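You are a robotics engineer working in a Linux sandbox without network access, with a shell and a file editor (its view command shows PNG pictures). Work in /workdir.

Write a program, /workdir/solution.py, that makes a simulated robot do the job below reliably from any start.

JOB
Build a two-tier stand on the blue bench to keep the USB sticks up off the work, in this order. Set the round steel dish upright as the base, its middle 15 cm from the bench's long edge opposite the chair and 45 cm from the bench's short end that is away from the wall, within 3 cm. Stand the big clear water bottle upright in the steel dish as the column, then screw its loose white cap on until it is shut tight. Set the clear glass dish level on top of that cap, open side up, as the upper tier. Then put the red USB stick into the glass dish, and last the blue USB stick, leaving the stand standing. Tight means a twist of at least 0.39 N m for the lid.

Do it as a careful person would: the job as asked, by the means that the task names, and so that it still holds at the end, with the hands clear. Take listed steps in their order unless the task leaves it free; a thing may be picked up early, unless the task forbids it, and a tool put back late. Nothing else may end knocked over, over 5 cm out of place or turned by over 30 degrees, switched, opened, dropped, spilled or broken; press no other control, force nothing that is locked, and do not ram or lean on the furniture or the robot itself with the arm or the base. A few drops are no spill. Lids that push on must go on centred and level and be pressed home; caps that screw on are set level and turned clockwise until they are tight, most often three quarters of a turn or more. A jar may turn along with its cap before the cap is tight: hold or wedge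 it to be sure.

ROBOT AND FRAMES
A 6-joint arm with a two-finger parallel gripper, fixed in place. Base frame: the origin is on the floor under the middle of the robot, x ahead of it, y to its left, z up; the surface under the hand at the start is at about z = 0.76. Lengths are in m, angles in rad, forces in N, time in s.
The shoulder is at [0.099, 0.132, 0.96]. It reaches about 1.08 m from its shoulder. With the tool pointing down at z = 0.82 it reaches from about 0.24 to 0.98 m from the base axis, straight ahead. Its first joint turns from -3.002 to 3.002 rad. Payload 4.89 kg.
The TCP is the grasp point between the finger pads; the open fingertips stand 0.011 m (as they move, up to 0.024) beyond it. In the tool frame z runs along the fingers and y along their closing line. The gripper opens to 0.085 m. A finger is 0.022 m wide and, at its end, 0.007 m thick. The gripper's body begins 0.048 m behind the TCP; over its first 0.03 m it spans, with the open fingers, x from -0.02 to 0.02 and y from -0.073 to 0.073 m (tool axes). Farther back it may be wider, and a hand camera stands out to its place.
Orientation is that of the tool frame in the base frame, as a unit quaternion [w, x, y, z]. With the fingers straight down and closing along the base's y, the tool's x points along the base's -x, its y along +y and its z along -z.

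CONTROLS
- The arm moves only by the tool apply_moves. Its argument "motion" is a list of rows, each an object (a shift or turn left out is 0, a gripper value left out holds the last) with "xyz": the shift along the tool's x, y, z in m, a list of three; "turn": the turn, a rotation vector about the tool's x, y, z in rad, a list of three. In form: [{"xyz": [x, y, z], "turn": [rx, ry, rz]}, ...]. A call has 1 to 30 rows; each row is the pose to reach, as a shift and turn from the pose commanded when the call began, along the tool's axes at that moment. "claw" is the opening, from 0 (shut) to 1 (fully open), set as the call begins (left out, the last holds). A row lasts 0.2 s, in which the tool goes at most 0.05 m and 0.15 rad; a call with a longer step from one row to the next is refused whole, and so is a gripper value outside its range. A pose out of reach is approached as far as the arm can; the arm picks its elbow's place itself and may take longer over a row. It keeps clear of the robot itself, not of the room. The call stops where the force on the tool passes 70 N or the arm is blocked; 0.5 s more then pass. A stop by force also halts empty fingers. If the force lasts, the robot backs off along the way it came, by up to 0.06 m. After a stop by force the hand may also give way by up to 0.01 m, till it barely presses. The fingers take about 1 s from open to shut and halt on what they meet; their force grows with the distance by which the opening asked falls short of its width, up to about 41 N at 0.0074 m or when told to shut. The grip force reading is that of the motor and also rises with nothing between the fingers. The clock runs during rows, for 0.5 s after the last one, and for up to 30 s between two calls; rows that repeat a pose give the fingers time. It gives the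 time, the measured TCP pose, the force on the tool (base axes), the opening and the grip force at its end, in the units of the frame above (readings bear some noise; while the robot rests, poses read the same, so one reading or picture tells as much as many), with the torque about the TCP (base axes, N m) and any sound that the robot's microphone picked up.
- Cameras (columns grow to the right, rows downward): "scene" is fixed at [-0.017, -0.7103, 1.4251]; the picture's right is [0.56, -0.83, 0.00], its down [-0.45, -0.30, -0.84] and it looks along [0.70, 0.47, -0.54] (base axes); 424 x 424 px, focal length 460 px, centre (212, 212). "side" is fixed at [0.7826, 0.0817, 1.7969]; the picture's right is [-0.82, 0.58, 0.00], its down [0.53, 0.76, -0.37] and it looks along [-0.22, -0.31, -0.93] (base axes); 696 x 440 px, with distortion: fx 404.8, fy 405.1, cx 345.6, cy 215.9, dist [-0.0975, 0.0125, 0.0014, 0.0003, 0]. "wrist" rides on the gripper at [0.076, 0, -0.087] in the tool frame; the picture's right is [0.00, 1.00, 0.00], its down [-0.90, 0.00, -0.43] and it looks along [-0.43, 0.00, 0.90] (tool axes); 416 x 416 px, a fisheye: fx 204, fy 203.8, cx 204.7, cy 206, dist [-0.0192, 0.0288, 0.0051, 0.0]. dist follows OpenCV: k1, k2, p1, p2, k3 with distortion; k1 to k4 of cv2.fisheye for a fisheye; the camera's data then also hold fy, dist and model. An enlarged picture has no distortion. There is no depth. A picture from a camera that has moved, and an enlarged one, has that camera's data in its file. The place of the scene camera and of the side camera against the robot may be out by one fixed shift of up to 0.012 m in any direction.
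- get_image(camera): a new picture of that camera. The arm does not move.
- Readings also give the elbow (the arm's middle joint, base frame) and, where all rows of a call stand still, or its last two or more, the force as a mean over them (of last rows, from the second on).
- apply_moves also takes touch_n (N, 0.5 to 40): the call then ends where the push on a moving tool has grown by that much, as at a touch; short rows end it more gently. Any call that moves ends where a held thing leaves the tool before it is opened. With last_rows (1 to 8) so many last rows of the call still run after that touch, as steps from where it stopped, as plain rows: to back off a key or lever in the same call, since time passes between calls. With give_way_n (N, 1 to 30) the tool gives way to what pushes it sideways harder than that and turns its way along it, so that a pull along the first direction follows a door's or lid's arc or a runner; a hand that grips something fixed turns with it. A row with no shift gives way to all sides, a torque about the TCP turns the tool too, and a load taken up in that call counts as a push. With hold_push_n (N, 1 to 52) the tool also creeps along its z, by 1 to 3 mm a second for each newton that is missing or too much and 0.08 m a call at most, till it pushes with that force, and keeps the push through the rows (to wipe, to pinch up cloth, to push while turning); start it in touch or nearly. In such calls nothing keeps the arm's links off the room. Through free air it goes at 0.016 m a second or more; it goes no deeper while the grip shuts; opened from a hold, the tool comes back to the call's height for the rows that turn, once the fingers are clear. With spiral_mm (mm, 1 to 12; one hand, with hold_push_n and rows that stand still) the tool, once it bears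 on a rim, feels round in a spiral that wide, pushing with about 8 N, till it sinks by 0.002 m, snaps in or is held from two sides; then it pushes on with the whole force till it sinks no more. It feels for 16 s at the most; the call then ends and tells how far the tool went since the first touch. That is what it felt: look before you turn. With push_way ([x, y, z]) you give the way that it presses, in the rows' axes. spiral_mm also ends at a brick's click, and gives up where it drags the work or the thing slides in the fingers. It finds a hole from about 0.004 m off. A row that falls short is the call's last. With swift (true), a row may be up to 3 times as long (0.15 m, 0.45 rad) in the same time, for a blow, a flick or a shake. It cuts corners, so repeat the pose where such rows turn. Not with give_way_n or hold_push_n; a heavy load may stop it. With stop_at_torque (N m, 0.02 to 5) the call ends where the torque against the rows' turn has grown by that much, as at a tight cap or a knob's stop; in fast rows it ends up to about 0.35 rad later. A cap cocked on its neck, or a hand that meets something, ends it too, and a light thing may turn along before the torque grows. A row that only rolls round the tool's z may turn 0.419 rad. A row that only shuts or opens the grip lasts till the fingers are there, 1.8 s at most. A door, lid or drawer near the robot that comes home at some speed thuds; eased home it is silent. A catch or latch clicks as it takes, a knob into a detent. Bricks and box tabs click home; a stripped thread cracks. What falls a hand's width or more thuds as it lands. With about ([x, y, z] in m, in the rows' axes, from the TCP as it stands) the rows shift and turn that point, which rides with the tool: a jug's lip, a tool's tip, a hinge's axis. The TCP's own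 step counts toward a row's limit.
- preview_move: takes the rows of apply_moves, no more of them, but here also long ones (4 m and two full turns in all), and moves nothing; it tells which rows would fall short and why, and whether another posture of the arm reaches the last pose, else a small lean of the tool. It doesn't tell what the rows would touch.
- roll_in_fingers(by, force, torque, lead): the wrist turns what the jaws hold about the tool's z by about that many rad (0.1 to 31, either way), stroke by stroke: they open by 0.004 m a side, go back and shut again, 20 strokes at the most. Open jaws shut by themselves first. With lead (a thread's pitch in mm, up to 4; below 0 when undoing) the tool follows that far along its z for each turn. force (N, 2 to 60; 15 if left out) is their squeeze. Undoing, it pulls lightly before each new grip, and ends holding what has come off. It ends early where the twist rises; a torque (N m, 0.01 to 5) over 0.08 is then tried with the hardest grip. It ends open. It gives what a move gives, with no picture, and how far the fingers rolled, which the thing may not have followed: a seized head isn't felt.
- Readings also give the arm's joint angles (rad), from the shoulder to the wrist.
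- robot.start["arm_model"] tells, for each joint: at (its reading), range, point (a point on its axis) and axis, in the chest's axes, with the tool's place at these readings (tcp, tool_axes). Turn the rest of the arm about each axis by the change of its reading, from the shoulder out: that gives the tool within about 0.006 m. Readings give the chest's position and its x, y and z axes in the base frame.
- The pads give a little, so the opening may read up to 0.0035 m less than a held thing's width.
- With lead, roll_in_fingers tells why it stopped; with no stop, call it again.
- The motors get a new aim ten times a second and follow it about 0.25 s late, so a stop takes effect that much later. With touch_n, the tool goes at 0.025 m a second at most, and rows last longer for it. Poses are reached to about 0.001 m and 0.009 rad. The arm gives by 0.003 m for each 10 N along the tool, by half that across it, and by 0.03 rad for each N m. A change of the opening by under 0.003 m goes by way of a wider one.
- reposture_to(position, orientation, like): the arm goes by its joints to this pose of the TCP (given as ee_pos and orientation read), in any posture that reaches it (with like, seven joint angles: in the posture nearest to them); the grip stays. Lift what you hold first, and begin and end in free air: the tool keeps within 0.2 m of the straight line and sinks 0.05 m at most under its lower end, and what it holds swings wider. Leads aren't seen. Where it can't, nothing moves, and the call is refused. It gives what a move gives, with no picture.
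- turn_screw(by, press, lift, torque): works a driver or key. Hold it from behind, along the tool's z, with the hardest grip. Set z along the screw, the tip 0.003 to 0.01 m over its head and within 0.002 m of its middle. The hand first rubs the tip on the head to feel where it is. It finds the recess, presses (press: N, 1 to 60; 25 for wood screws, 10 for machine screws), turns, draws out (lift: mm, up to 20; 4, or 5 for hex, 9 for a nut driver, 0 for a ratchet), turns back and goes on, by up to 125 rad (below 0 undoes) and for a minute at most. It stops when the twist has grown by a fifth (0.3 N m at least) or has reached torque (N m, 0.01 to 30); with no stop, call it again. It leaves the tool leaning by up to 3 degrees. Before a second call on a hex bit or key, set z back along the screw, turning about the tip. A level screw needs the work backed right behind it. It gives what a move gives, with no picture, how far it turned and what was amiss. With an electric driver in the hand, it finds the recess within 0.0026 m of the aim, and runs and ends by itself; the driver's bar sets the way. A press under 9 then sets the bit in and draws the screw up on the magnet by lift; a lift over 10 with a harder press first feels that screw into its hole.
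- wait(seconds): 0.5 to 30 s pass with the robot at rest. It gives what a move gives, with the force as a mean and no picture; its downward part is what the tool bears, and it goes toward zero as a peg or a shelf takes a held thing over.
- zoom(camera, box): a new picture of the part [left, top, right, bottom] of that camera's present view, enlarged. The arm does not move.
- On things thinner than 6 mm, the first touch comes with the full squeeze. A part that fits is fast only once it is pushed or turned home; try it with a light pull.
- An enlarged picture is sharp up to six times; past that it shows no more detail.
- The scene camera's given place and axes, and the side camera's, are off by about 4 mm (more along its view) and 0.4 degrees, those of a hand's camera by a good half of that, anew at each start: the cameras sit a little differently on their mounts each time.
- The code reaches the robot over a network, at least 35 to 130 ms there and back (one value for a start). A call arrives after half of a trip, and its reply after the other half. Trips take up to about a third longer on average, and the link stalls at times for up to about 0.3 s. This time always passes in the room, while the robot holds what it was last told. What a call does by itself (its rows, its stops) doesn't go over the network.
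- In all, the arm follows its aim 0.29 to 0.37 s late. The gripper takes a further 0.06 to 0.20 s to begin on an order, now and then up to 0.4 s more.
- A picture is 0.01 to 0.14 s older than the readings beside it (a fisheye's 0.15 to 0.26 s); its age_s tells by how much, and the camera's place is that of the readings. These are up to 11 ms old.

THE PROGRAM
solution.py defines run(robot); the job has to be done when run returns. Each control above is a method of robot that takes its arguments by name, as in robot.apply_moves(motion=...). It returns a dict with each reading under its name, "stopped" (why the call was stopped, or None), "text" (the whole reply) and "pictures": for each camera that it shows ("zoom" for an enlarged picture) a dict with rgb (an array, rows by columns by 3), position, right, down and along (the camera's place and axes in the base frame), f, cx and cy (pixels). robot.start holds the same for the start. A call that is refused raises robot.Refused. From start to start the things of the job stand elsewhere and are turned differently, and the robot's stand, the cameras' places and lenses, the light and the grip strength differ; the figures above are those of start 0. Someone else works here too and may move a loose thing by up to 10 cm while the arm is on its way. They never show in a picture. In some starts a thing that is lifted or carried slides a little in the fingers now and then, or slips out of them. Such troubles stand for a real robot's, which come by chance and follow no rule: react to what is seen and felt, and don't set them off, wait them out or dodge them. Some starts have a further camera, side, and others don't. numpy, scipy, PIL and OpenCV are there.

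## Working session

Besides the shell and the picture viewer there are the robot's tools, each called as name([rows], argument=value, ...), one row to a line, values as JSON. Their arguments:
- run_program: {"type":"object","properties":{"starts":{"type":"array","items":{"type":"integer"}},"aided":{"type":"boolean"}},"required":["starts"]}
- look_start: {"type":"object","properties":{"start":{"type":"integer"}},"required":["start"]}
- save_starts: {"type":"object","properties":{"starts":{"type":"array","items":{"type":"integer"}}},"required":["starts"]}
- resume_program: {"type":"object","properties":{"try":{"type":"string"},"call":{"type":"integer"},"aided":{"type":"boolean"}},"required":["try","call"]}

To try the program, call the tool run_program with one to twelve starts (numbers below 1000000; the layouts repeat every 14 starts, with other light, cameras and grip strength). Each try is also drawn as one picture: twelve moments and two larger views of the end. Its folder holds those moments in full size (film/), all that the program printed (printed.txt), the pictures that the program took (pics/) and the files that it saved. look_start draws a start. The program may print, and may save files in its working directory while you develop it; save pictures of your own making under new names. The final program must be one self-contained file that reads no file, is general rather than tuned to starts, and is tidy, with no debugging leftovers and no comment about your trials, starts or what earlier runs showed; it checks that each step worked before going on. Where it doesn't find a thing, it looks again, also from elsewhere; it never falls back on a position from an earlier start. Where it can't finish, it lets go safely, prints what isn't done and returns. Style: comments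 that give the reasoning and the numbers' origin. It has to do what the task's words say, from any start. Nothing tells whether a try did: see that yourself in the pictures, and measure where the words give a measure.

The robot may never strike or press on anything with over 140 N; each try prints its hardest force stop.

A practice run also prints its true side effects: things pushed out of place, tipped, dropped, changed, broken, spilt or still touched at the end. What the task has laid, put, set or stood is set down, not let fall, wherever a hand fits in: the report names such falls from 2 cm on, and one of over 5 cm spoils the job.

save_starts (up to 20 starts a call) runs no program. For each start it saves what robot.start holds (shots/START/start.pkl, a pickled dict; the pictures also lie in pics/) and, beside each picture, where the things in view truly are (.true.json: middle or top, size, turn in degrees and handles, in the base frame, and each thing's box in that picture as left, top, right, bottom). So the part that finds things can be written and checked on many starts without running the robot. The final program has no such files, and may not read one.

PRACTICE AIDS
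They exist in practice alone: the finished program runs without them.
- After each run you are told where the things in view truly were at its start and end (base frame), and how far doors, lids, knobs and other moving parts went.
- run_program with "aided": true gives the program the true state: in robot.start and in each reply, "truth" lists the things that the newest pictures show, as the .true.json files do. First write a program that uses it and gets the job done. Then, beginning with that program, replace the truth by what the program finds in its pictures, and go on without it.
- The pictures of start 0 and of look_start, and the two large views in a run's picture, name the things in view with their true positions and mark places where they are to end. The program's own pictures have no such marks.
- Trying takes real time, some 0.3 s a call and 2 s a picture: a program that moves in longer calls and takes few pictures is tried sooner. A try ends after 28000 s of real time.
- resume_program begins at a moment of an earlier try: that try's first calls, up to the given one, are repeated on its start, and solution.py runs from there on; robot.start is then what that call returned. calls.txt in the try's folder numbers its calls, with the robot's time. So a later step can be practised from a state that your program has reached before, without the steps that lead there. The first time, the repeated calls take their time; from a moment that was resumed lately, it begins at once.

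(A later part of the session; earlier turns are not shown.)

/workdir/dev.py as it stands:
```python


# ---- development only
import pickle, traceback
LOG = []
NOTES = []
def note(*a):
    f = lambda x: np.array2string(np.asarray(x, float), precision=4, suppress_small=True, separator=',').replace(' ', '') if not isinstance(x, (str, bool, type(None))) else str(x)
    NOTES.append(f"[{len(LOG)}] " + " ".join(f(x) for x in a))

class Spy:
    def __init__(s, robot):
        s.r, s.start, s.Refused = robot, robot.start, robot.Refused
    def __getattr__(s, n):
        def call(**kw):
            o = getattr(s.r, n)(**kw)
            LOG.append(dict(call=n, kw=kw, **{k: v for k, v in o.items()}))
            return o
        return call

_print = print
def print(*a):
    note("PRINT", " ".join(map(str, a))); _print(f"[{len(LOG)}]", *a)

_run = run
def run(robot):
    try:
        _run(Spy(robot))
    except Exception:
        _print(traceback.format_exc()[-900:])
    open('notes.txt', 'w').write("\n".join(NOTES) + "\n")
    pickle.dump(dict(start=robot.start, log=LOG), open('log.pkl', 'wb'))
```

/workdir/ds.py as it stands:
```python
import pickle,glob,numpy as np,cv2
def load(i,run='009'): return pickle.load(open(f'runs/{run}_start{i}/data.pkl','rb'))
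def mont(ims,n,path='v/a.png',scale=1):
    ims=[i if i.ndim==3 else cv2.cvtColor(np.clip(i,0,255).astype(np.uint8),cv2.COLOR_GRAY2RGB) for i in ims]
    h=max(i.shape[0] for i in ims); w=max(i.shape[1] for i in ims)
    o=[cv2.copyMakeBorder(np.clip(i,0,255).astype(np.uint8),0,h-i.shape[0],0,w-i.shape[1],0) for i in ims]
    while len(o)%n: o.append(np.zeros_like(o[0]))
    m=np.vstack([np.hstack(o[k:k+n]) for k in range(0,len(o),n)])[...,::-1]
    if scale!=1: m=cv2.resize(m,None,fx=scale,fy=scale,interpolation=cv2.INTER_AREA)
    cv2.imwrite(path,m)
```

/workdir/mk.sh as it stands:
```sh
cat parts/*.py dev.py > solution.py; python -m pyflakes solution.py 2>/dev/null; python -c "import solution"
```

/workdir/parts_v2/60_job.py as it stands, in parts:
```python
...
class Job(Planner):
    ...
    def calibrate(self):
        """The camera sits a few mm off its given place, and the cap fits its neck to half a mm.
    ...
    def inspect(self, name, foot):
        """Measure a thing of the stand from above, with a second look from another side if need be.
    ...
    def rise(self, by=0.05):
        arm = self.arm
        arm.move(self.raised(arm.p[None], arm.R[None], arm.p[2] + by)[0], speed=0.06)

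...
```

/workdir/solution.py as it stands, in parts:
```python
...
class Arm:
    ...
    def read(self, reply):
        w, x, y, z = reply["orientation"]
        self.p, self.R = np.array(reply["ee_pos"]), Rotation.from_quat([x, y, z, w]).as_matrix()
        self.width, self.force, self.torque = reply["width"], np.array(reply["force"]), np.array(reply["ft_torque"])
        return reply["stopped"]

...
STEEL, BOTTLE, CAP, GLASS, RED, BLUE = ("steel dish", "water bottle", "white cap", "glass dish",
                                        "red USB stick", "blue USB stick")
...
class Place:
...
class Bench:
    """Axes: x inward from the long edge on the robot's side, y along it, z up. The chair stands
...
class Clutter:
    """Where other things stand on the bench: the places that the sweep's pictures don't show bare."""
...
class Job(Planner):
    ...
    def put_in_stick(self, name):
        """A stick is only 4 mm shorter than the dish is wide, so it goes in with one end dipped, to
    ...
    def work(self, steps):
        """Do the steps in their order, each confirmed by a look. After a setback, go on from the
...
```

```bash
cd /workdir && cat exp_palm.py; ls runs/018_start7; cat runs/018_start7/printed.txt | head; python lg.py 018_start7 155 170 L | cut -c1-250; grep -n "calibration" runs/018_start7/notes.txt
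```

```text
def _run(robot):
    J = Job(robot); arm = J.arm
    def show(tag):
        e = LOG[-1]; t = {x['name']: x for x in e.get('truth', []) if 'centre' in x and abs(x['centre'][0]-.81)<.03 and abs(x['centre'][1]+.1)<.03}
        s = ' '.join(f"{k[:3]} {v['centre'][:2]} {v['yaw']} {v['tilt']}" for k, v in t.items())
        yaw = np.degrees(arm.angles(arm.p, arm.R)[0])
        note(tag, arm.p, round(yaw,1), arm.force, arm.torque, arm.width, s)
    top = np.array([0.8085, -0.0996, 0.9558])
    R = attitude(0.7, (0, 0))
    arm.set_opening(FULL_OPEN)
    arm.move(top + 0.05 * UP, R)
    arm.move(top - 0.02 * UP, R, 0.05)
    arm.move(top - 0.085 * UP, R, 0.012, touch=2.5); show('touch')
    robot.get_image(camera='wrist'); robot.zoom(camera='scene', box=[150,100,350,300])
    for k in range(12):
        J.bear(PRESS, 0.15 * (arm.force[2] > PRESS - 8)); show('twist')
    robot.get_image(camera='wrist')
    J.unload(); show('unl')
    arm.move(top + 0.05 * UP, speed=0.04); show('up')
calls.txt
film
film.png
log.pkl
notes.txt
pics
printed.txt
solution.py
[164] screw the cap on: it slipped out of the fingers
[226] screw the cap on: the white cap is nowhere to be seen
[239] screw the cap on: the white cap is no longer where it was
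[250] screw the cap on: the white cap is no longer where it was
[264] screw the cap on: the white cap is no longer where it was
[274] screw the cap on: the white cap is no longer where it was
[278] Not done: screw the cap on; tighten the cap; set the glass dish on the cap; put the red stick in; put the blue stick in
155 zoom 0 {'camera': 'wrist','box': [108,21,300,213]} tNone pNone FNone MNone wNone  |lid [0.72,0.17,0.768] 90.0 0
156 apply 1 {'claw': 0.5882352941176471} t231.3 p[0.7859,0.1331,1.0017] F[-0.4,0.1,-0.3] M[0.03,-0.02,0.01] w0.0509  |lid [0.72,0.17,0.768] 90.0 0
157 apply 9 {} t233.8 p[0.7204,0.1702,0.8555] F[0.9,0.0,0.7] M[0.02,0.01,-0.03] w0.0509  |lid [0.72,0.17,0.768] 90.0 0
158 apply 1 {} t234.7 p[0.7204,0.1701,0.8557] F[-0.3,-0.1,0.4] M[-0.04,0.0,0.01] w0.0509  |lid [0.72,0.17,0.768] 90.0 0
159 zoom 0 {'camera': 'wrist','box': [162,159,250,247]} tNone pNone FNone MNone wNone  |lid [0.72,0.17,0.768] 90.0 0
160 apply 1 {} t235.8 p[0.7197,0.1692,0.8299] F[0.1,-0.6,-0.1] M[0.01,0.02,0.01] w0.0509  |lid [0.72,0.17,0.768] 90.0 0
161 apply 9 {'touch_n': 4} t238.3 p[0.7187,0.1695,0.7851] F[0.7,0.1,-0.4] M[-0.01,-0.01,0.02] w0.0509  |lid [0.72,0.17,0.768] 90.0 0
162 apply 1 {'claw': 0.0} t239.8 p[0.7187,0.1695,0.7851] F[0.0,0.1,-0.2] M[0.02,0.04,0.03] w0.0317  |lid [0.72,0.17,0.768] 90.0 0
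163 apply 6 {} t241.7 p[0.7184,0.1698,0.8009] F[-0.2,0.1,-0.6] M[-0.03,-0.02,0.0] w0.0317  |lid [0.72,0.17,0.784] 90.0 0
164 apply 23 {} t245.6 p[0.716,0.0224,0.9314] F[-0.7,-0.8,0.0] M[0.03,0.01,-0.01] w0.0 stopped in row 17: the held thing left the tool; t |lid [0.648,-0.025,0.768] 105.0 180
165 apply 1 {'claw': 0.5882352941176471} t247.3 p[0.7162,0.0229,0.9314] F[-0.6,-0.1,0.1] M[0.02,-0.02,-0.01] w0.0499  |lid [0.648,-0.025,0.768] 105.0 180
166 apply 9 {} t249.8 p[0.7163,0.023,0.981] F[0.1,-0.6,-1.0] M[-0.01,0.02,0.02] w0.0499  |lid [0.648,-0.025,0.768] 105.0 180
167 apply 6 {} t251.8 p[0.7356,0.0969,1.0025] F[-0.2,-0.5,-0.3] M[-0.01,-0.02,0.02] w0.0499  |lid [0.648,-0.025,0.768] 105.0 180
168 apply 1 {} t252.7 p[0.7356,0.0966,1.0026] F[-0.3,-0.1,-0.6] M[0.0,-0.02,0.01] w0.0499  |lid [0.648,-0.025,0.768] 105.0 180
169 zoom 0 {'camera': 'wrist','box': [109,20,301,212]} tNone pNone FNone MNone wNone  |lid [0.648,-0.025,0.768] 105.0 180
170 apply 8 {} t255.4 p[0.7409,0.2438,1.0019] F[0.3,-0.3,0.0] M[0.02,-0.03,0.0] w0.0499  |lid [0.648,-0.025,0.768] 105.0 180
3:[65] calibration [-1.9579,-0.7703,-1.4519] [0.7109,0.0133,0.9315] 0.2569 [0.976,0.9616,0.8193,0.9517,0.9583,0.9076,0.9813]
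```

```bash
cd /workdir && cat > exp_lib.py <<'E'

class Replay:
    class Refused(Exception): pass
    def __init__(s, path):
        d = pickle.load(open(path, 'rb')); s.start, s.log, s.k = d['start'], d['log'], 0
    def __getattr__(s, n):
        def call(**kw):
            e = s.log[s.k]; s.k += 1
            assert e['call'] == n, (s.k, e['call'], n)
            return e
        return call

def steps_of(job):
    return [("find the things", job.survey, None),
            ("set the steel dish as the base", job.set_base, STEEL),
            ("stand the bottle in it", job.stand_bottle, BOTTLE),
            ("screw the cap on", job.screw_on_cap, CAP),
            ("tighten the cap", job.tighten_cap, CAP),
            ("set the glass dish on the cap", job.set_tier, GLASS),
            ("put the red stick in", lambda: job.put_in_stick(RED), RED),
            ("put the blue stick in", lambda: job.put_in_stick(BLUE), BLUE)]

def save_state(run, n, out):
    J = Job(Replay(f'/workdir/runs/{run}/log.pkl')); J.work(steps_of(J)[:n])
    r = J.arm.robot; J.arm.robot = None
    st = dict(camera_error=J.arm.camera_error, level=J.level, bench=vars(J.bench), goal=J.goal, field=J.clutter.field,
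              things={k: vars(v) for k, v in J.things.items()}, leads={k: [vars(x) for x in v] for k, v in J.leads.items()}, home=J.home)
    pickle.dump(st, open(out, 'wb')); _print('calls', r.k)

def load_state(robot, blob):
    import base64, zlib
    st = pickle.loads(zlib.decompress(base64.b64decode(blob)))
    J = Job(robot); J.arm.camera_error = st['camera_error']; J.level = st['level']; J.bench = Bench(**st['bench']); J.goal = st['goal']
    J.clutter = Clutter.__new__(Clutter); J.clutter.bench = J.bench; J.clutter.field = st['field']; J.home = st['home']
    J.things = {k: Place(**v) for k, v in st['things'].items()}; J.leads = {k: [Place(**x) for x in v] for k, v in st['leads'].items()}
    return J
E
cat > mkx.sh <<'E'
# sh mkx.sh state.pkl exp.py
cat parts/*.py dev.py exp_lib.py > solution.py
python -c "
import zlib,base64;print('BLOB=',base64.b64encode(zlib.compress(open('$1','rb').read())))" >> solution.py
cat $2 >> solution.py
E
cat parts/*.py dev.py exp_lib.py > /tmp/sx.py; cd /tmp && python -c "
import sx; sx.save_state('019_start7',3,'/workdir/st7.pkl')"; cd /workdir; grep -n STEP runs/019_start7/notes.txt
cat > exp_flip.py <<'E'

def _run(robot):
    J = load_state(robot, BLOB)
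    J.things[CAP] = Place(np.array([0.716, 0.023, J.level]))
    left = J.work(steps_of(J)[3:4])
    print(left)
E
sh mkx.sh st7.pkl exp_flip.py; head -3 runs/018_start7/calls.txt; sed -n 166,168p runs/018_start7/calls.txt
```

```text
[0] stand the bottle in it: it slipped out of the fingers
calls 161
1:[1] STEP find the things
9:[81] STEP set the steel dish as the base
23:[118] STEP stand the bottle in it
31:[137] STEP stand the bottle in it
42:[161] STEP screw the cap on
56:[194] STEP tighten the cap
68:[215] STEP set the glass dish on the cap
79:[241] STEP put the red stick in
91:[267] STEP put the blue stick in
1 0.1 s get_image
2 3.6 s apply_moves
3 4.5 s apply_moves
166 249.8 s apply_moves
167 251.8 s apply_moves
168 252.7 s apply_moves
```

resume_program(try="018_start7", call=166, aided=true)

```text
start 7: the program ran to its end; ended at 385 s after 71 calls; force stops 0; side effects: none; picture: runs/020_start7/film.png
truly, at the start (base frame, m): steel parts dish middle [0.642, -0.335, 0.768], turned 1.0 degrees; bare bench strip top [0.74, -0.6, 0.76], turned 90.0 degrees; distilled water bottle middle [0.711, 0.013, 0.854], turned 8.0 degrees; glass dish middle [0.71, -0.458, 0.775], turned -92.0 degrees; lid middle [0.72, 0.17, 0.768], turned 90.0 degrees; usb stick middle [0.636, 0.039, 0.764], turned -72.0 degrees; usb stick middle [0.748, -0.199, 0.764], turned -129.0 degrees
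truly, at the end (base frame, m): steel parts dish middle [0.758, -0.099, 0.768], turned 17.0 degrees; bare bench strip top [0.74, -0.6, 0.76], turned 90.0 degrees; distilled water bottle middle [0.759, -0.099, 0.858], turned -27.0 degrees; glass dish middle [0.71, -0.458, 0.775], turned -92.0 degrees; lid middle [0.759, -0.099, 0.948], turned 120.0 degrees; usb stick middle [0.636, 0.039, 0.764], turned -72.0 degrees; usb stick middle [0.75, -0.277, 0.764], turned -120.0 degrees; lid middle [0.92, -0.335, 0.878], turned 100.0 degrees; alcohol bottle middle [0.92, -0.335, 0.821], turned 100.0 degrees; solder reel middle [0.93, -0.02, 0.772], turned 90.0 degrees; battery tester middle [0.975, -0.15, 0.767], turned 90.0 degrees; battery test button middle [1.009, -0.119, 0.775], slid to -0.0 (shut 0.0, open 0.002); soldering station plug middle [0.925, 0.11, 0.794], turned 90.0 degrees; flux tin lid middle [0.965, -0.42, 0.776], turned 90.0 degrees; lid middle [0.92, -0.52, 0.856], turned 90.0 degrees
truly, parts that move: battery test button slides from 0 (shut) to 2 (open) mm: -0 at the start, -0 to -0 on the way, -0 at the end; straight tweezers leg turns from 0 (shut) to 2 (open) degrees: -0 at the start, -0 to -0 on the way, -0 at the end; soldering station dial turns from 0 (shut) to 240 (open) degrees: 0 at the start, 0 to 0 on the way, 0 at the end; soldering station power switch turns from -12 (shut) to 12 (open) degrees: -12 at the start, -12 to -12 on the way, -12 at the end
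[7] screw the cap on: the upturned cap is no longer where it was
[71] []
```

```bash
cd /workdir && cut -c1-200 runs/020_start7/notes.txt; python lg.py 020_start7 1 45 L | grep -v zoom | cut -c1-200
```

```text
[1] STEP screw the cap on
[4] measure white cap 0.5943 [0.6556,-0.0574,0.7603] 0.
[4] measure white cap 0.1603 [0.63,0.054,0.7603] 0.
[4] measure white cap 0.1468 [0.5984,0.0168,0.7603] 0.
[4] measure upturned cap 0.8573 [0.6556,-0.0573,0.7603] 0.
[4] grasp upturned cap 2.3185 2.
[7] measure upturned cap 0.9697 [0.6583,-0.0626,0.7603] 0.
[7] PRINT screw the cap on: the upturned cap is no longer where it was
[8] STEP screw the cap on
[11] measure white cap 0.6509 [0.6564,-0.0644,0.7603] 0.
[11] measure white cap 0.449 [0.7893,-0.1157,0.7603] 0.
[11] measure white cap 0.2225 [0.7869,-0.1475,0.7603] 0.
[11] measure upturned cap 0.8643 [0.6564,-0.0645,0.7603] 0.
[11] grasp upturned cap 2.2848 2.1396
[14] measure upturned cap 0.9609 [0.6577,-0.0633,0.7603] 0.
[17] shut upturned cap 0.031
[18] flip upturned cap [0.72,0.2513,0.7603] [-0.,-1.] 0.6999
[18] route [0.6558,-0.0604,0.0422] [0.7132,0.1181,0.0422] [0.72,0.2539,0.0522] 14.
[22] touch [0.1955,0.447,-0.1] [0.,0.7,-0.1] [-0.01,-0.01,-0.03]
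[27] shut upturned cap 0.0312
[31] touch [-0.4045,0.1298,2.5086] [0.5,0.,0.4] [0.01,0.,-0.02]
[36] shut cap on its side 0.0312
[40] touch [-0.0045,0.2298,0.1086] [0.5,-0.1,0.5] [-0.01,-0.01,0.05]
[45] measure white cap 1.019 [0.7237,0.2514,0.7603] 0.
[45] grasp white cap 0.0085 0.
[48] measure white cap 0.899 [0.7224,0.2512,0.7603] 0.
[51] shut white cap 0.0313
[52] route [0.7227,0.25,0.041] [0.68,0.0462,0.0407] [0.7158,-0.0526,0.2377] 7.
[56] measure water bottle 0.5242 [0.7563,-0.0983,0.7643] 0.
[58] in hand white cap 0.7158 [-1.2334,-0.1381,0.] 0.0313
[62] touch [-0.6419,0.5227,9.5] [-0.4,-0.9,0.2] [-0.02,0.02,-0.01]
[65] touch [0.4581,-0.0773,0.1] [0.,0.4,0.1] [0.01,0.02,0.]
[65] seated after 1.
[66] screwed True 4.6482 [0.7572,-0.1004,0.9656] [-0.4,0.8,2.3] [0.03,0.06,-0.09]
[71] measure white cap 0.8149 [0.7569,-0.1008,0.9398] 0.
[71] PRINT []
1 get_i 0 {'camera': 'wrist'} tNone pNone FNone MNone wNone  |lid [0.656,-0.061,0.768] 157.0 180
2 apply 6 {} t251.1 p[0.7157,0.0992,1.0039] F[0.2,-0.5,0.8] M[0.04,0.02,-0.01] w0.0499  |lid [0.656,-0.061,0.768] 157.0 180
3 apply 1 {} t252.0 p[0.7158,0.0992,1.0039] F[0.2,0.3,0.1] M[-0.01,-0.03,0.02] w0.0499  |lid [0.656,-0.061,0.768] 157.0 180
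5 apply 21 {} t257.5 p[0.6558,-0.057,0.8573] F[0.3,0.1,-0.2] M[0.0,0.02,0.01] w0.0499  |lid [0.656,-0.061,0.768] 157.0 180
6 apply 1 {} t258.4 p[0.6558,-0.0569,0.8573] F[0.1,-1.5,-0.1] M[-0.03,-0.03,0.0] w0.0499  |lid [0.656,-0.061,0.768] 157.0 180
8 apply 9 {} t261.0 p[0.656,-0.0565,0.9061] F[-0.5,0.0,-0.8] M[0.02,0.0,-0.02] w0.0499  |lid [0.656,-0.061,0.768] 157.0 180
9 apply 13 {} t264.5 p[0.6576,-0.139,1.0032] F[0.2,0.9,-1.0] M[-0.02,-0.03,-0.01] w0.0499  |lid [0.656,-0.061,0.768] 157.0 180
10 apply 1 {} t265.4 p[0.6577,-0.1388,1.0031] F[0.1,-0.1,0.3] M[0.0,0.01,-0.01] w0.0499  |lid [0.656,-0.061,0.768] 157.0 180
12 apply 11 {} t268.9 p[0.6552,-0.0638,0.8575] F[-0.2,-0.1,-0.3] M[0.01,-0.01,0.0] w0.0499  |lid [0.656,-0.061,0.768] 157.0 180
13 apply 1 {} t269.8 p[0.6552,-0.0639,0.8577] F[0.4,0.1,0.1] M[-0.03,-0.02,0.0] w0.0499  |lid [0.656,-0.061,0.768] 157.0 180
15 apply 1 {} t270.9 p[0.6551,-0.0619,0.8327] F[0.2,0.1,0.1] M[0.05,-0.02,-0.02] w0.0499  |lid [0.656,-0.061,0.768] 157.0 180
16 apply 9 {'touch_n': 4} t273.5 p[0.6559,-0.0604,0.7875] F[0.0,1.5,0.4] M[-0.02,0.03,0.01] w0.0499  |lid [0.656,-0.061,0.768] 157.0 180
17 apply 1 {'claw': 0.0} t274.8 p[0.6559,-0.0604,0.7875] F[-0.3,0.0,0.0] M[-0.01,-0.02,-0.03] w0.031  |lid [0.656,-0.061,0.768] 157.0 180
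18 apply 6 {} t276.7 p[0.6557,-0.0604,0.8025] F[0.0,0.1,-0.5] M[-0.03,-0.01,-0.01] w0.031  |lid [0.656,-0.061,0.783] 157.0 180
19 apply 12 {} t280.3 p[0.7131,0.1182,0.8029] F[-0.3,0.1,0.0] M[-0.03,-0.01,0.02] w0.031  |lid [0.714,0.118,0.784] 157.0 180
20 apply 11 {} t283.2 p[0.7203,0.2534,0.8134] F[0.4,-0.1,-0.3] M[0.03,0.01,0.0] w0.031  |lid [0.72,0.253,0.794] 113.0 180
21 apply 4 {'touch_n': 4} t284.7 p[0.7204,0.2535,0.7957] F[0.7,-0.6,0.4] M[0.02,0.01,-0.01] w0.031  |lid [0.72,0.253,0.776] 113.0 180
22 apply 21 {'touch_n': 2.5} t287.5 p[0.7202,0.2543,0.7874] F[0.0,0.7,-0.1] M[-0.01,-0.01,-0.03] w0.031 stopped in row 11: the force on the tool changed b |lid [0.72,0.253,0.768] 113.0 180
23 apply 1 {'claw': 0.47058823529411764} t288.6 p[0.7203,0.2543,0.7874] F[0.2,0.4,0.4] M[-0.01,-0.07,0.03] w0.0399  |lid [0.72,0.253,0.768] 113.0 180
24 apply 6 {} t290.5 p[0.7205,0.2537,0.7976] F[0.2,-0.5,0.4] M[-0.01,0.01,-0.01] w0.0399  |lid [0.72,0.253,0.768] 113.0 180
25 apply 13 {} t293.8 p[0.72,0.238,0.7955] F[0.6,0.2,0.2] M[0.0,-0.02,0.02] w0.0399  |lid [0.72,0.253,0.768] 113.0 180
26 apply 3 {'touch_n': 4} t295.1 p[0.7201,0.2377,0.7848] F[0.0,-0.5,1.1] M[0.02,0.0,0.0] w0.0399  |lid [0.72,0.253,0.768] 113.0 180
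27 apply 1 {'claw': 0.0} t296.4 p[0.7201,0.2376,0.7851] F[-0.2,0.1,0.0] M[0.01,0.02,-0.01] w0.0312  |lid [0.72,0.253,0.768] 113.0 180
28 apply 7 {} t298.5 p[0.7202,0.2378,0.8143] F[-0.1,-0.2,-0.6] M[0.0,-0.03,0.0] w0.0312  |lid [0.72,0.253,0.797] 113.0 180
29 apply 17 {} t302.6 p[0.7195,0.2683,0.8168] F[-1.1,-0.3,0.9] M[0.02,0.01,0.03] w0.0312  |lid [0.72,0.251,0.801] 180.0 90
30 apply 4 {'touch_n': 4} t304.1 p[0.7208,0.2679,0.7977] F[0.2,-0.4,-0.2] M[0.0,0.0,0.02] w0.0312  |lid [0.721,0.251,0.782] 179.0 90
31 apply 21 {'touch_n': 2.5} t306.2 p[0.7196,0.2677,0.7915] F[0.5,0.0,0.4] M[0.01,0.0,-0.02] w0.0312 stopped in row 8: the force on the tool changed by |lid [0.72,0.251,0.776] 179.0 90
32 apply 1 {'claw': 0.47058823529411764} t307.3 p[0.7196,0.2677,0.7915] F[-0.6,0.3,0.0] M[-0.03,-0.02,0.0] w0.0399  |lid [0.719,0.251,0.776] 180.0 90
33 apply 6 {} t309.2 p[0.7204,0.2675,0.8018] F[-0.3,0.8,-0.8] M[0.0,0.01,0.0] w0.0399  |lid [0.719,0.251,0.776] 180.0 90
34 apply 17 {} t313.3 p[0.7197,0.2323,0.7948] F[-0.2,-0.4,0.0] M[0.03,0.01,0.0] w0.0399  |lid [0.719,0.251,0.776] 180.0 90
35 apply 3 {'touch_n': 4} t314.6 p[0.7198,0.2321,0.7845] F[-0.5,0.0,0.4] M[-0.02,0.0,-0.03] w0.0399  |lid [0.719,0.251,0.776] 180.0 90
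36 apply 1 {'claw': 0.0} t315.9 p[0.7198,0.2321,0.7845] F[-0.5,0.4,0.1] M[-0.02,0.02,0.01] w0.0312  |lid [0.72,0.251,0.776] -178.0 89
37 apply 7 {} t318.0 p[0.7201,0.233,0.8117] F[0.4,-0.1,0.1] M[-0.08,0.02,-0.01] w0.0312  |lid [0.72,0.252,0.803] -178.0 89
38 apply 17 {} t322.1 p[0.7202,0.2592,0.8149] F[-0.3,0.1,0.2] M[-0.05,0.0,0.0] w0.0312  |lid [0.72,0.251,0.796] -109.0 0
39 apply 4 {'touch_n': 4} t323.6 p[0.7199,0.2591,0.7956] F[-0.7,0.0,-0.3] M[0.01,-0.03,0.01] w0.0312  |lid [0.72,0.251,0.777] -109.0 0
40 apply 21 {'touch_n': 2.5} t326.6 p[0.72,0.2598,0.7872] F[0.5,-0.1,0.5] M[-0.01,-0.01,0.05] w0.0312 stopped in row 12: the force on the tool changed b |lid [0.72,0.251,0.768] -109.0 0
41 apply 1 {'claw': 0.5882352941176471} t327.9 p[0.7201,0.2598,0.7872] F[0.5,0.4,0.2] M[0.01,0.0,0.0] w0.05  |lid [0.72,0.251,0.768] -109.0 0
42 apply 9 {} t330.4 p[0.7204,0.2603,0.8358] F[0.0,0.0,-0.8] M[0.01,0.0,0.02] w0.05  |lid [0.72,0.251,0.768] -109.0 0
43 apply 17 {} t334.6 p[0.796,0.2355,1.0036] F[-0.2,-0.3,0.7] M[0.0,-0.02,-0.02] w0.05  |lid [0.72,0.251,0.768] -109.0 0
44 apply 1 {} t335.5 p[0.7959,0.2355,1.0036] F[-0.3,-0.2,-0.5] M[0.0,0.02,0.02] w0.05  |lid [0.72,0.251,0.768] -109.0 0
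```

View /workdir/runs/020_start7/film.png

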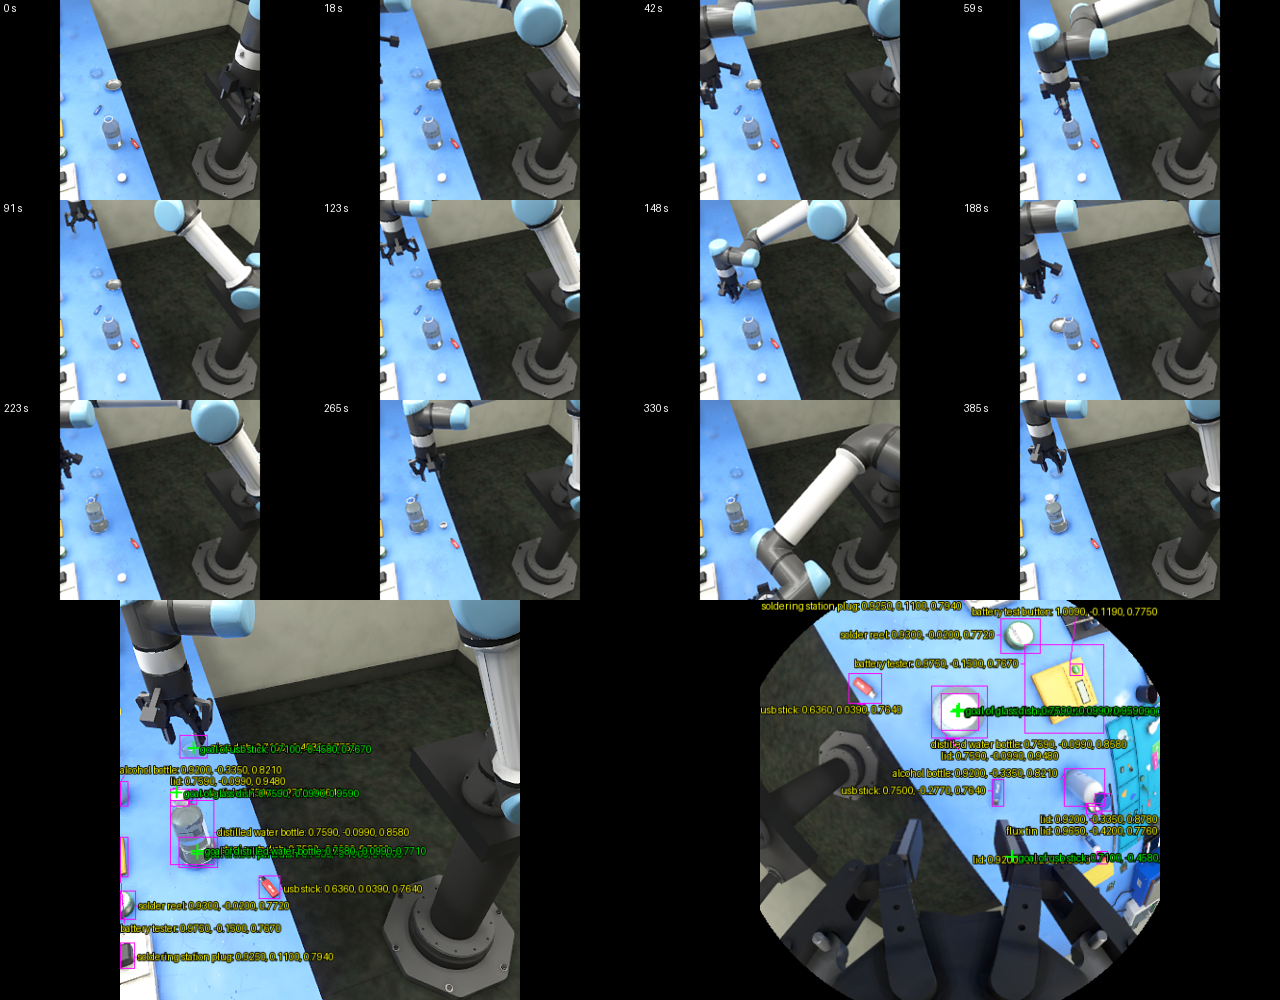

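```bash
cd /workdir && grep calibration runs/019_start7/notes.txt; wc -l runs/020_start7/calls.txt; sed -n '198,200p' runs/020_start7/calls.txt; cd /tmp && python -c "
import sx; sx.save_state('018_start7',1,'/workdir/st7b.pkl')"; cd /workdir
cat > exp_flip.py <<'E'

def _run(robot):
    J = load_state(robot, BLOB)
    J.things[CAP] = Place(np.array([0.70, 0.2, J.level]))
    J.things[STEEL] = Place(np.array([0.758, -0.099, J.level])); J.things[BOTTLE] = Place(np.array([0.758, -0.099, J.level+.004]))
    J.things[BLUE].foot[:2] = [0.75, -0.277]
    J.rise(0.1)
    left = J.work(steps_of(J)[3:4])
    print(left)
E
sh mkx.sh st7b.pkl exp_flip.py
```

```text
[66] calibration [-2.6161,-0.0172,-1.494] [0.7111,0.0133,0.9325] 0.1931 [0.9414,0.9369,0.8186,0.924,0.917,0.8941,0.9361]
237 runs/020_start7/calls.txt
198 307.3 s apply_moves
199 309.2 s apply_moves
200 313.3 s apply_movesTraceback (most recent call last):
  File "<string>", line 2, in <module>
    import sx; sx.save_state('018_start7',1,'/workdir/st7b.pkl')
               ~~~~~~~~~~~~~^^^^^^^^^^^^^^^^^^^^^^^^^^^^^^^^^^^^
  File "/tmp/sx.py", line 1391, in save_state
    J = Job(Replay(f'/workdir/runs/{run}/log.pkl')); J.work(steps_of(J)[:n])
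                                                     ~~~~~~^^^^^^^^^^^^^^^^^
  File "/tmp/sx.py", line 1292, in work
    action()
    ~~~~~~^^
  File "/tmp/sx.py", line 864, in survey
    self.find(name)
    ~~~~~~~~~^^^^^^
  File "/tmp/sx.py", line 935, in find
    pic = self.view(near + top, height, 0.17)
  File "/tmp/sx.py", line 753, in view
    return self.arm.close_picture(point, radius)
           ~~~~~~~~~~~~~~~~~~~~~~^^^^^^^^^^^^^^^
  File "/tmp/sx.py", line 368, in close_picture
    pic = self.robot.zoom(camera="wrist", box=[u - half, v - half, u + half, v + half])["pictures"]["zoom"]
          ~~~~~~~~~~~~~~~^^^^^^^^^^^^^^^^^^^^^^^^^^^^^^^^^^^^^^^^^^^^^^^^^^^^^^^^^^^^^^
  File "/tmp/sx.py", line 1376, in call
    assert e['call'] == n, (s.k, e['call'], n)
           ^^^^^^^^^^^^^^
AssertionError: (68, 'apply_moves', 'zoom')
Traceback (most recent call last):
  File "<string>", line 2, in <module>
    import zlib,base64;print('BLOB=',base64.b64encode(zlib.compress(open('st7b.pkl','rb').read())))
                                                                    ~~~~^^^^^^^^^^^^^^^^^
FileNotFoundError: [Errno 2] No such file or directory: 'st7b.pkl'
```

```bash
cd /workdir && cat > exp_flip.py <<'E'

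def _run(robot):
    J = load_state(robot, BLOB)
    J.things[CAP] = Place(np.array([0.70, 0.2, J.level]))
    J.things[STEEL] = Place(np.array([0.758, -0.099, J.level])); J.things[BOTTLE] = Place(np.array([0.758, -0.099, J.level+.004]))
    J.things[BLUE].foot[:2] = [0.75, -0.277]
    J.rise(0.1)
    J.inspect(BOTTLE, J.things[BOTTLE].foot); J.calibrate(); J.level -= 0.004
    left = J.work(steps_of(J)[3:4])
    print(left)
E
sh mkx.sh st7.pkl exp_flip.py
```

```text
(no output)
```

resume_program(try="020_start7", call=199, aided=true)

```text
start 7: the program ran to its end; ended at 451 s after 80 calls; force stops 0; side effects: none; picture: runs/021_start7/film.png
truly, at the start (base frame, m): steel parts dish middle [0.642, -0.335, 0.768], turned 1.0 degrees; bare bench strip top [0.74, -0.6, 0.76], turned 90.0 degrees; distilled water bottle middle [0.711, 0.013, 0.854], turned 8.0 degrees; glass dish middle [0.71, -0.458, 0.775], turned -92.0 degrees; lid middle [0.72, 0.17, 0.768], turned 90.0 degrees; usb stick middle [0.636, 0.039, 0.764], turned -72.0 degrees; usb stick middle [0.748, -0.199, 0.764], turned -129.0 degrees
truly, at the end (base frame, m): steel parts dish middle [0.758, -0.099, 0.768], turned 17.0 degrees; bare bench strip top [0.74, -0.6, 0.76], turned 90.0 degrees; distilled water bottle middle [0.759, -0.102, 0.858], turned -24.0 degrees; glass dish middle [0.71, -0.458, 0.775], turned -92.0 degrees; lid middle [0.759, -0.102, 0.948], turned 129.0 degrees; usb stick middle [0.636, 0.039, 0.764], turned -72.0 degrees; usb stick middle [0.75, -0.277, 0.764], turned -120.0 degrees; lid middle [0.92, -0.335, 0.878], turned 100.0 degrees; alcohol bottle middle [0.92, -0.335, 0.821], turned 100.0 degrees; solder reel middle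 [0.93, -0.02, 0.772], turned 90.0 degrees; battery tester middle [0.975, -0.15, 0.767], turned 90.0 degrees; battery test button middle [1.009, -0.119, 0.775], slid to -0.0 (shut 0.0, open 0.002); soldering station plug middle [0.925, 0.11, 0.794], turned 90.0 degrees; flux tin lid middle [0.965, -0.42, 0.776], turned 90.0 degrees; lid middle [0.92, -0.52, 0.856], turned 90.0 degrees
truly, parts that move: battery test button slides from 0 (shut) to 2 (open) mm: -0 at the start, -0 to -0 on the way, -0 at the end; soldering station dial turns from 0 (shut) to 240 (open) degrees: 0 at the start, 0 to 0 on the way, 0 at the end; soldering station power switch turns from -12 (shut) to 12 (open) degrees: -12 at the start, -12 to -12 on the way, -12 at the end
[80] []
```

```bash
cd /workdir && cut -c1-200 runs/021_start7/notes.txt; python lg.py 021_start7 28 56 L | grep -v zoom | cut -c1-200; python lg.py 021_start7 pics 30 33 57 60
```

```text
[5] measure water bottle 0.5427 [0.7577,-0.1016,0.7643] 0.
[26] calibration [-0.6411,-0.9309,-0.7177] [0.758,-0.0998,0.9356] 0.2166 [0.6592,0.6465,0.8756,0.6658,0.8636,0.8809,0.6267]
[26] STEP screw the cap on
[29] measure white cap 0.5806 [0.7195,0.2516,0.7594] 0.
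[29] measure white cap 0.168 [0.5852,0.1402,0.7594] 0.
[29] measure white cap 0.129 [0.5919,0.2195,0.7594] 0.
[29] measure upturned cap 0.4647 [0.7196,0.2487,0.7594] 0.
[29] measure upturned cap 0.2858 [0.5781,0.2459,0.7594] 0.
[29] measure upturned cap 0.2642 [0.6007,0.2876,0.7594] 0.
[29] measure cap on its side 1.0292 [0.7195,0.2514,0.7594] 1.5732
[29] grasp cap on its side 2.0749 2.
[33] measure cap on its side 0.85 [0.7192,0.2484,0.7594] 1.5608
[36] shut cap on its side 0.0317
[37] flip cap on its side [0.72,0.2513,0.7603] [-0.,-1.] 0.357
[37] route [0.7203,0.2488,0.0443] [0.72,0.2513,0.0553] 0.
[40] touch [0.4955,-0.3519,-0.7375] [0.5,-0.6,0.7] [0.01,0.,-0.01]
[45] shut cap on its side 0.0309
[49] touch [-0.2045,0.0298,3.6086] [-0.9,0.3,0.1] [0.,-0.03,-0.02]
[54] measure white cap 1.0219 [0.7205,0.2508,0.7594] 0.
[54] grasp white cap 0.0082 0.
[57] measure white cap 0.9097 [0.7199,0.2511,0.7594] 0.
[60] shut white cap 0.0312
[61] route [0.7187,0.2508,0.0407] [0.715,0.0463,0.0413] [0.7127,-0.0545,0.2373] 3.
[65] measure water bottle 0.5342 [0.7581,-0.1,0.7634] 0.
[67] in hand white cap 0.7897 [1.916,0.0031,0.] 0.0312
[71] touch [0.3454,-0.1534,7.7] [0.,-0.1,-0.1] [0.01,-0.01,-0.04]
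[74] touch [-0.0244,-0.0819,0.1] [0.9,0.8,-0.5] [0.05,0.,0.02]
[74] seated after 1.
[75] screwed True 4.6266 [0.7598,-0.1014,0.9624] [-0.2,1.2,0.] [0.09,0.01,-0.07]
[80] measure white cap 0.7525 [0.7595,-0.1024,0.9389] 0.
[80] PRINT []
28 apply 1 {} t350.5 p[0.7011,0.1245,1.0018] F[-0.6,-0.3,-0.5] M[-0.03,0.01,-0.01] w0.0399  |lid [0.719,0.251,0.776] 180.0 90
30 apply 1 {'claw': 0.5882352941176471} t355.2 p[0.7011,0.1245,1.0018] F[0.8,-0.5,0.9] M[-0.02,-0.01,-0.02] w0.0502  |lid [0.719,0.251,0.776] 180.0 90
31 apply 9 {} t357.7 p[0.7186,0.2506,0.8564] F[0.3,-0.1,-0.3] M[-0.02,0.0,-0.03] w0.0502  |lid [0.719,0.251,0.776] 180.0 90
32 apply 1 {} t358.6 p[0.7185,0.2504,0.8566] F[-1.5,-0.4,-0.1] M[-0.01,-0.05,-0.01] w0.0502  |lid [0.719,0.251,0.776] 180.0 90
34 apply 1 {} t360.6 p[0.7204,0.2488,0.8324] F[-0.1,-0.1,0.0] M[0.02,0.01,0.01] w0.0502  |lid [0.719,0.251,0.776] 180.0 90
35 apply 9 {'touch_n': 4} t363.1 p[0.7204,0.2488,0.7887] F[0.1,0.2,0.1] M[-0.02,0.02,-0.03] w0.0502  |lid [0.719,0.251,0.776] 180.0 90
36 apply 1 {'claw': 0.0} t365.0 p[0.7204,0.2488,0.789] F[0.0,0.3,0.6] M[0.01,-0.01,0.01] w0.0317  |lid [0.72,0.251,0.776] -177.0 89
37 apply 6 {} t366.9 p[0.72,0.2487,0.803] F[0.1,0.0,-0.7] M[0.0,0.01,-0.04] w0.0317  |lid [0.72,0.252,0.79] -178.0 90
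38 apply 1 {} t368.3 p[0.7191,0.2513,0.814] F[0.0,0.0,-1.4] M[0.03,0.0,-0.02] w0.0317  |lid [0.719,0.254,0.801] -177.0 90
39 apply 4 {'touch_n': 4} t369.8 p[0.7197,0.25,0.7975] F[-0.7,-0.8,0.3] M[-0.02,-0.01,-0.04] w0.0317  |lid [0.72,0.253,0.784] -177.0 90
40 apply 20 {'touch_n': 2.5} t372.7 p[0.7205,0.2509,0.7889] F[0.5,-0.6,0.7] M[0.01,0.0,-0.01] w0.0317 stopped in row 11: the force on the tool changed b |lid [0.72,0.254,0.776] -177.0 90
41 apply 1 {'claw': 0.47058823529411764} t374.4 p[0.7206,0.2509,0.7889] F[0.5,-0.2,-0.1] M[0.0,-0.01,-0.01] w0.0407  |lid [0.716,0.254,0.776] 1.0 90
42 apply 6 {} t376.3 p[0.7206,0.2507,0.7979] F[0.0,-0.4,0.3] M[0.02,-0.02,0.01] w0.0407  |lid [0.716,0.254,0.776] 1.0 90
43 apply 12 {} t379.4 p[0.7191,0.2325,0.7949] F[0.3,0.1,-0.5] M[0.01,0.03,0.02] w0.0407  |lid [0.719,0.254,0.776] -179.0 90
44 apply 3 {'touch_n': 4} t380.7 p[0.7204,0.2319,0.785] F[-0.1,0.6,0.5] M[0.02,0.01,-0.02] w0.0407  |lid [0.719,0.254,0.776] -179.0 90
45 apply 1 {'claw': 0.0} t382.0 p[0.7198,0.231,0.7853] F[0.0,0.0,-0.8] M[0.02,0.02,-0.01] w0.0309  |lid [0.72,0.253,0.776] 178.0 91
46 apply 7 {} t384.1 p[0.7203,0.2313,0.8131] F[-0.3,0.7,-0.1] M[-0.02,-0.02,0.01] w0.0309  |lid [0.72,0.253,0.804] 178.0 91
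47 apply 17 {} t388.2 p[0.7197,0.2598,0.8148] F[0.4,0.4,0.1] M[-0.02,0.01,0.03] w0.0309  |lid [0.72,0.251,0.793] -97.0 2
48 apply 4 {'touch_n': 4} t389.7 p[0.7201,0.2609,0.795] F[-0.3,0.0,-0.5] M[0.0,-0.01,-0.01] w0.0309  |lid [0.72,0.252,0.773] -97.0 2
49 apply 20 {'touch_n': 2.5} t391.7 p[0.7198,0.2596,0.7907] F[-0.9,0.3,0.1] M[0.0,-0.03,-0.02] w0.0309 stopped in row 7: the force on the tool changed by |lid [0.72,0.251,0.768] -97.0 2
50 apply 1 {'claw': 0.5882352941176471} t393.0 p[0.7198,0.2595,0.7907] F[0.2,0.1,-0.2] M[-0.02,-0.02,-0.04] w0.0504  |lid [0.72,0.251,0.768] -97.0 0
51 apply 9 {} t395.5 p[0.7198,0.2597,0.8411] F[0.6,0.5,-0.1] M[0.04,0.01,-0.04] w0.0504  |lid [0.72,0.251,0.768] -97.0 0
52 apply 18 {} t399.9 p[0.7961,0.2351,1.0027] F[0.2,-0.8,1.0] M[0.01,0.05,0.02] w0.0504  |lid [0.72,0.251,0.768] -97.0 0
53 apply 1 {} t400.8 p[0.7961,0.2353,1.0025] F[0.3,0.2,0.4] M[0.04,0.0,0.01] w0.0504  |lid [0.72,0.251,0.768] -97.0 0
55 apply 8 {} t403.5 p[0.7205,0.2528,0.8557] F[0.1,-0.2,0.8] M[-0.02,0.01,0.01] w0.0504  |lid [0.72,0.251,0.768] -97.0 0
56 apply 1 {} t404.4 p[0.7206,0.2529,0.8558] F[0.8,-0.4,0.0] M[-0.01,0.01,0.01] w0.0504  |lid [0.72,0.251,0.768] -97.0 0
```

View /workdir/v/a.png

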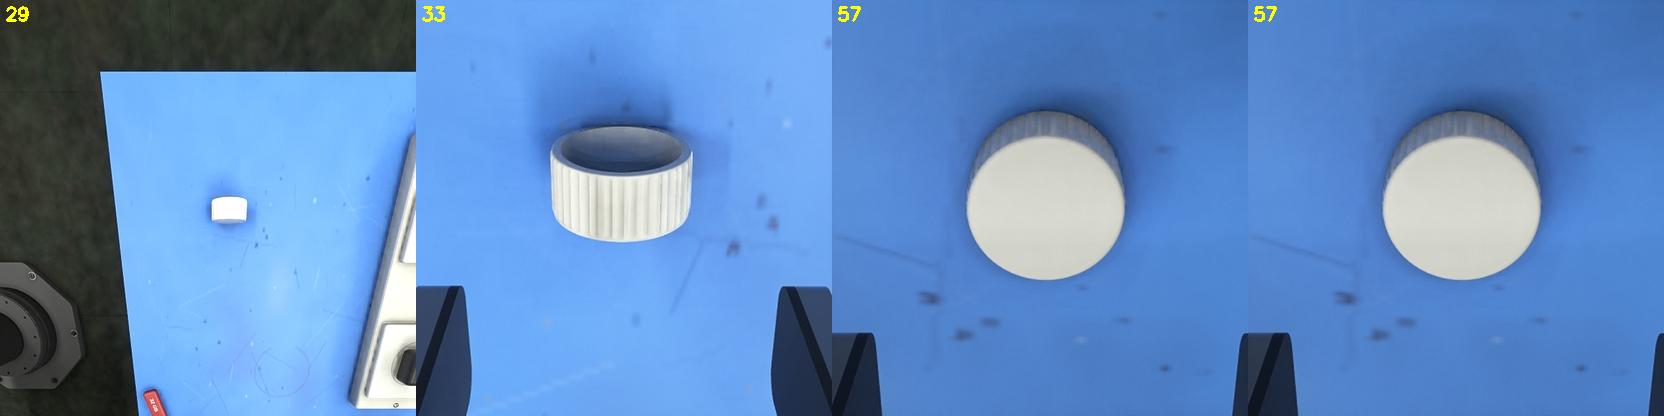

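```bash
cd /workdir && sh mk.sh
```

```text
(no output)
```

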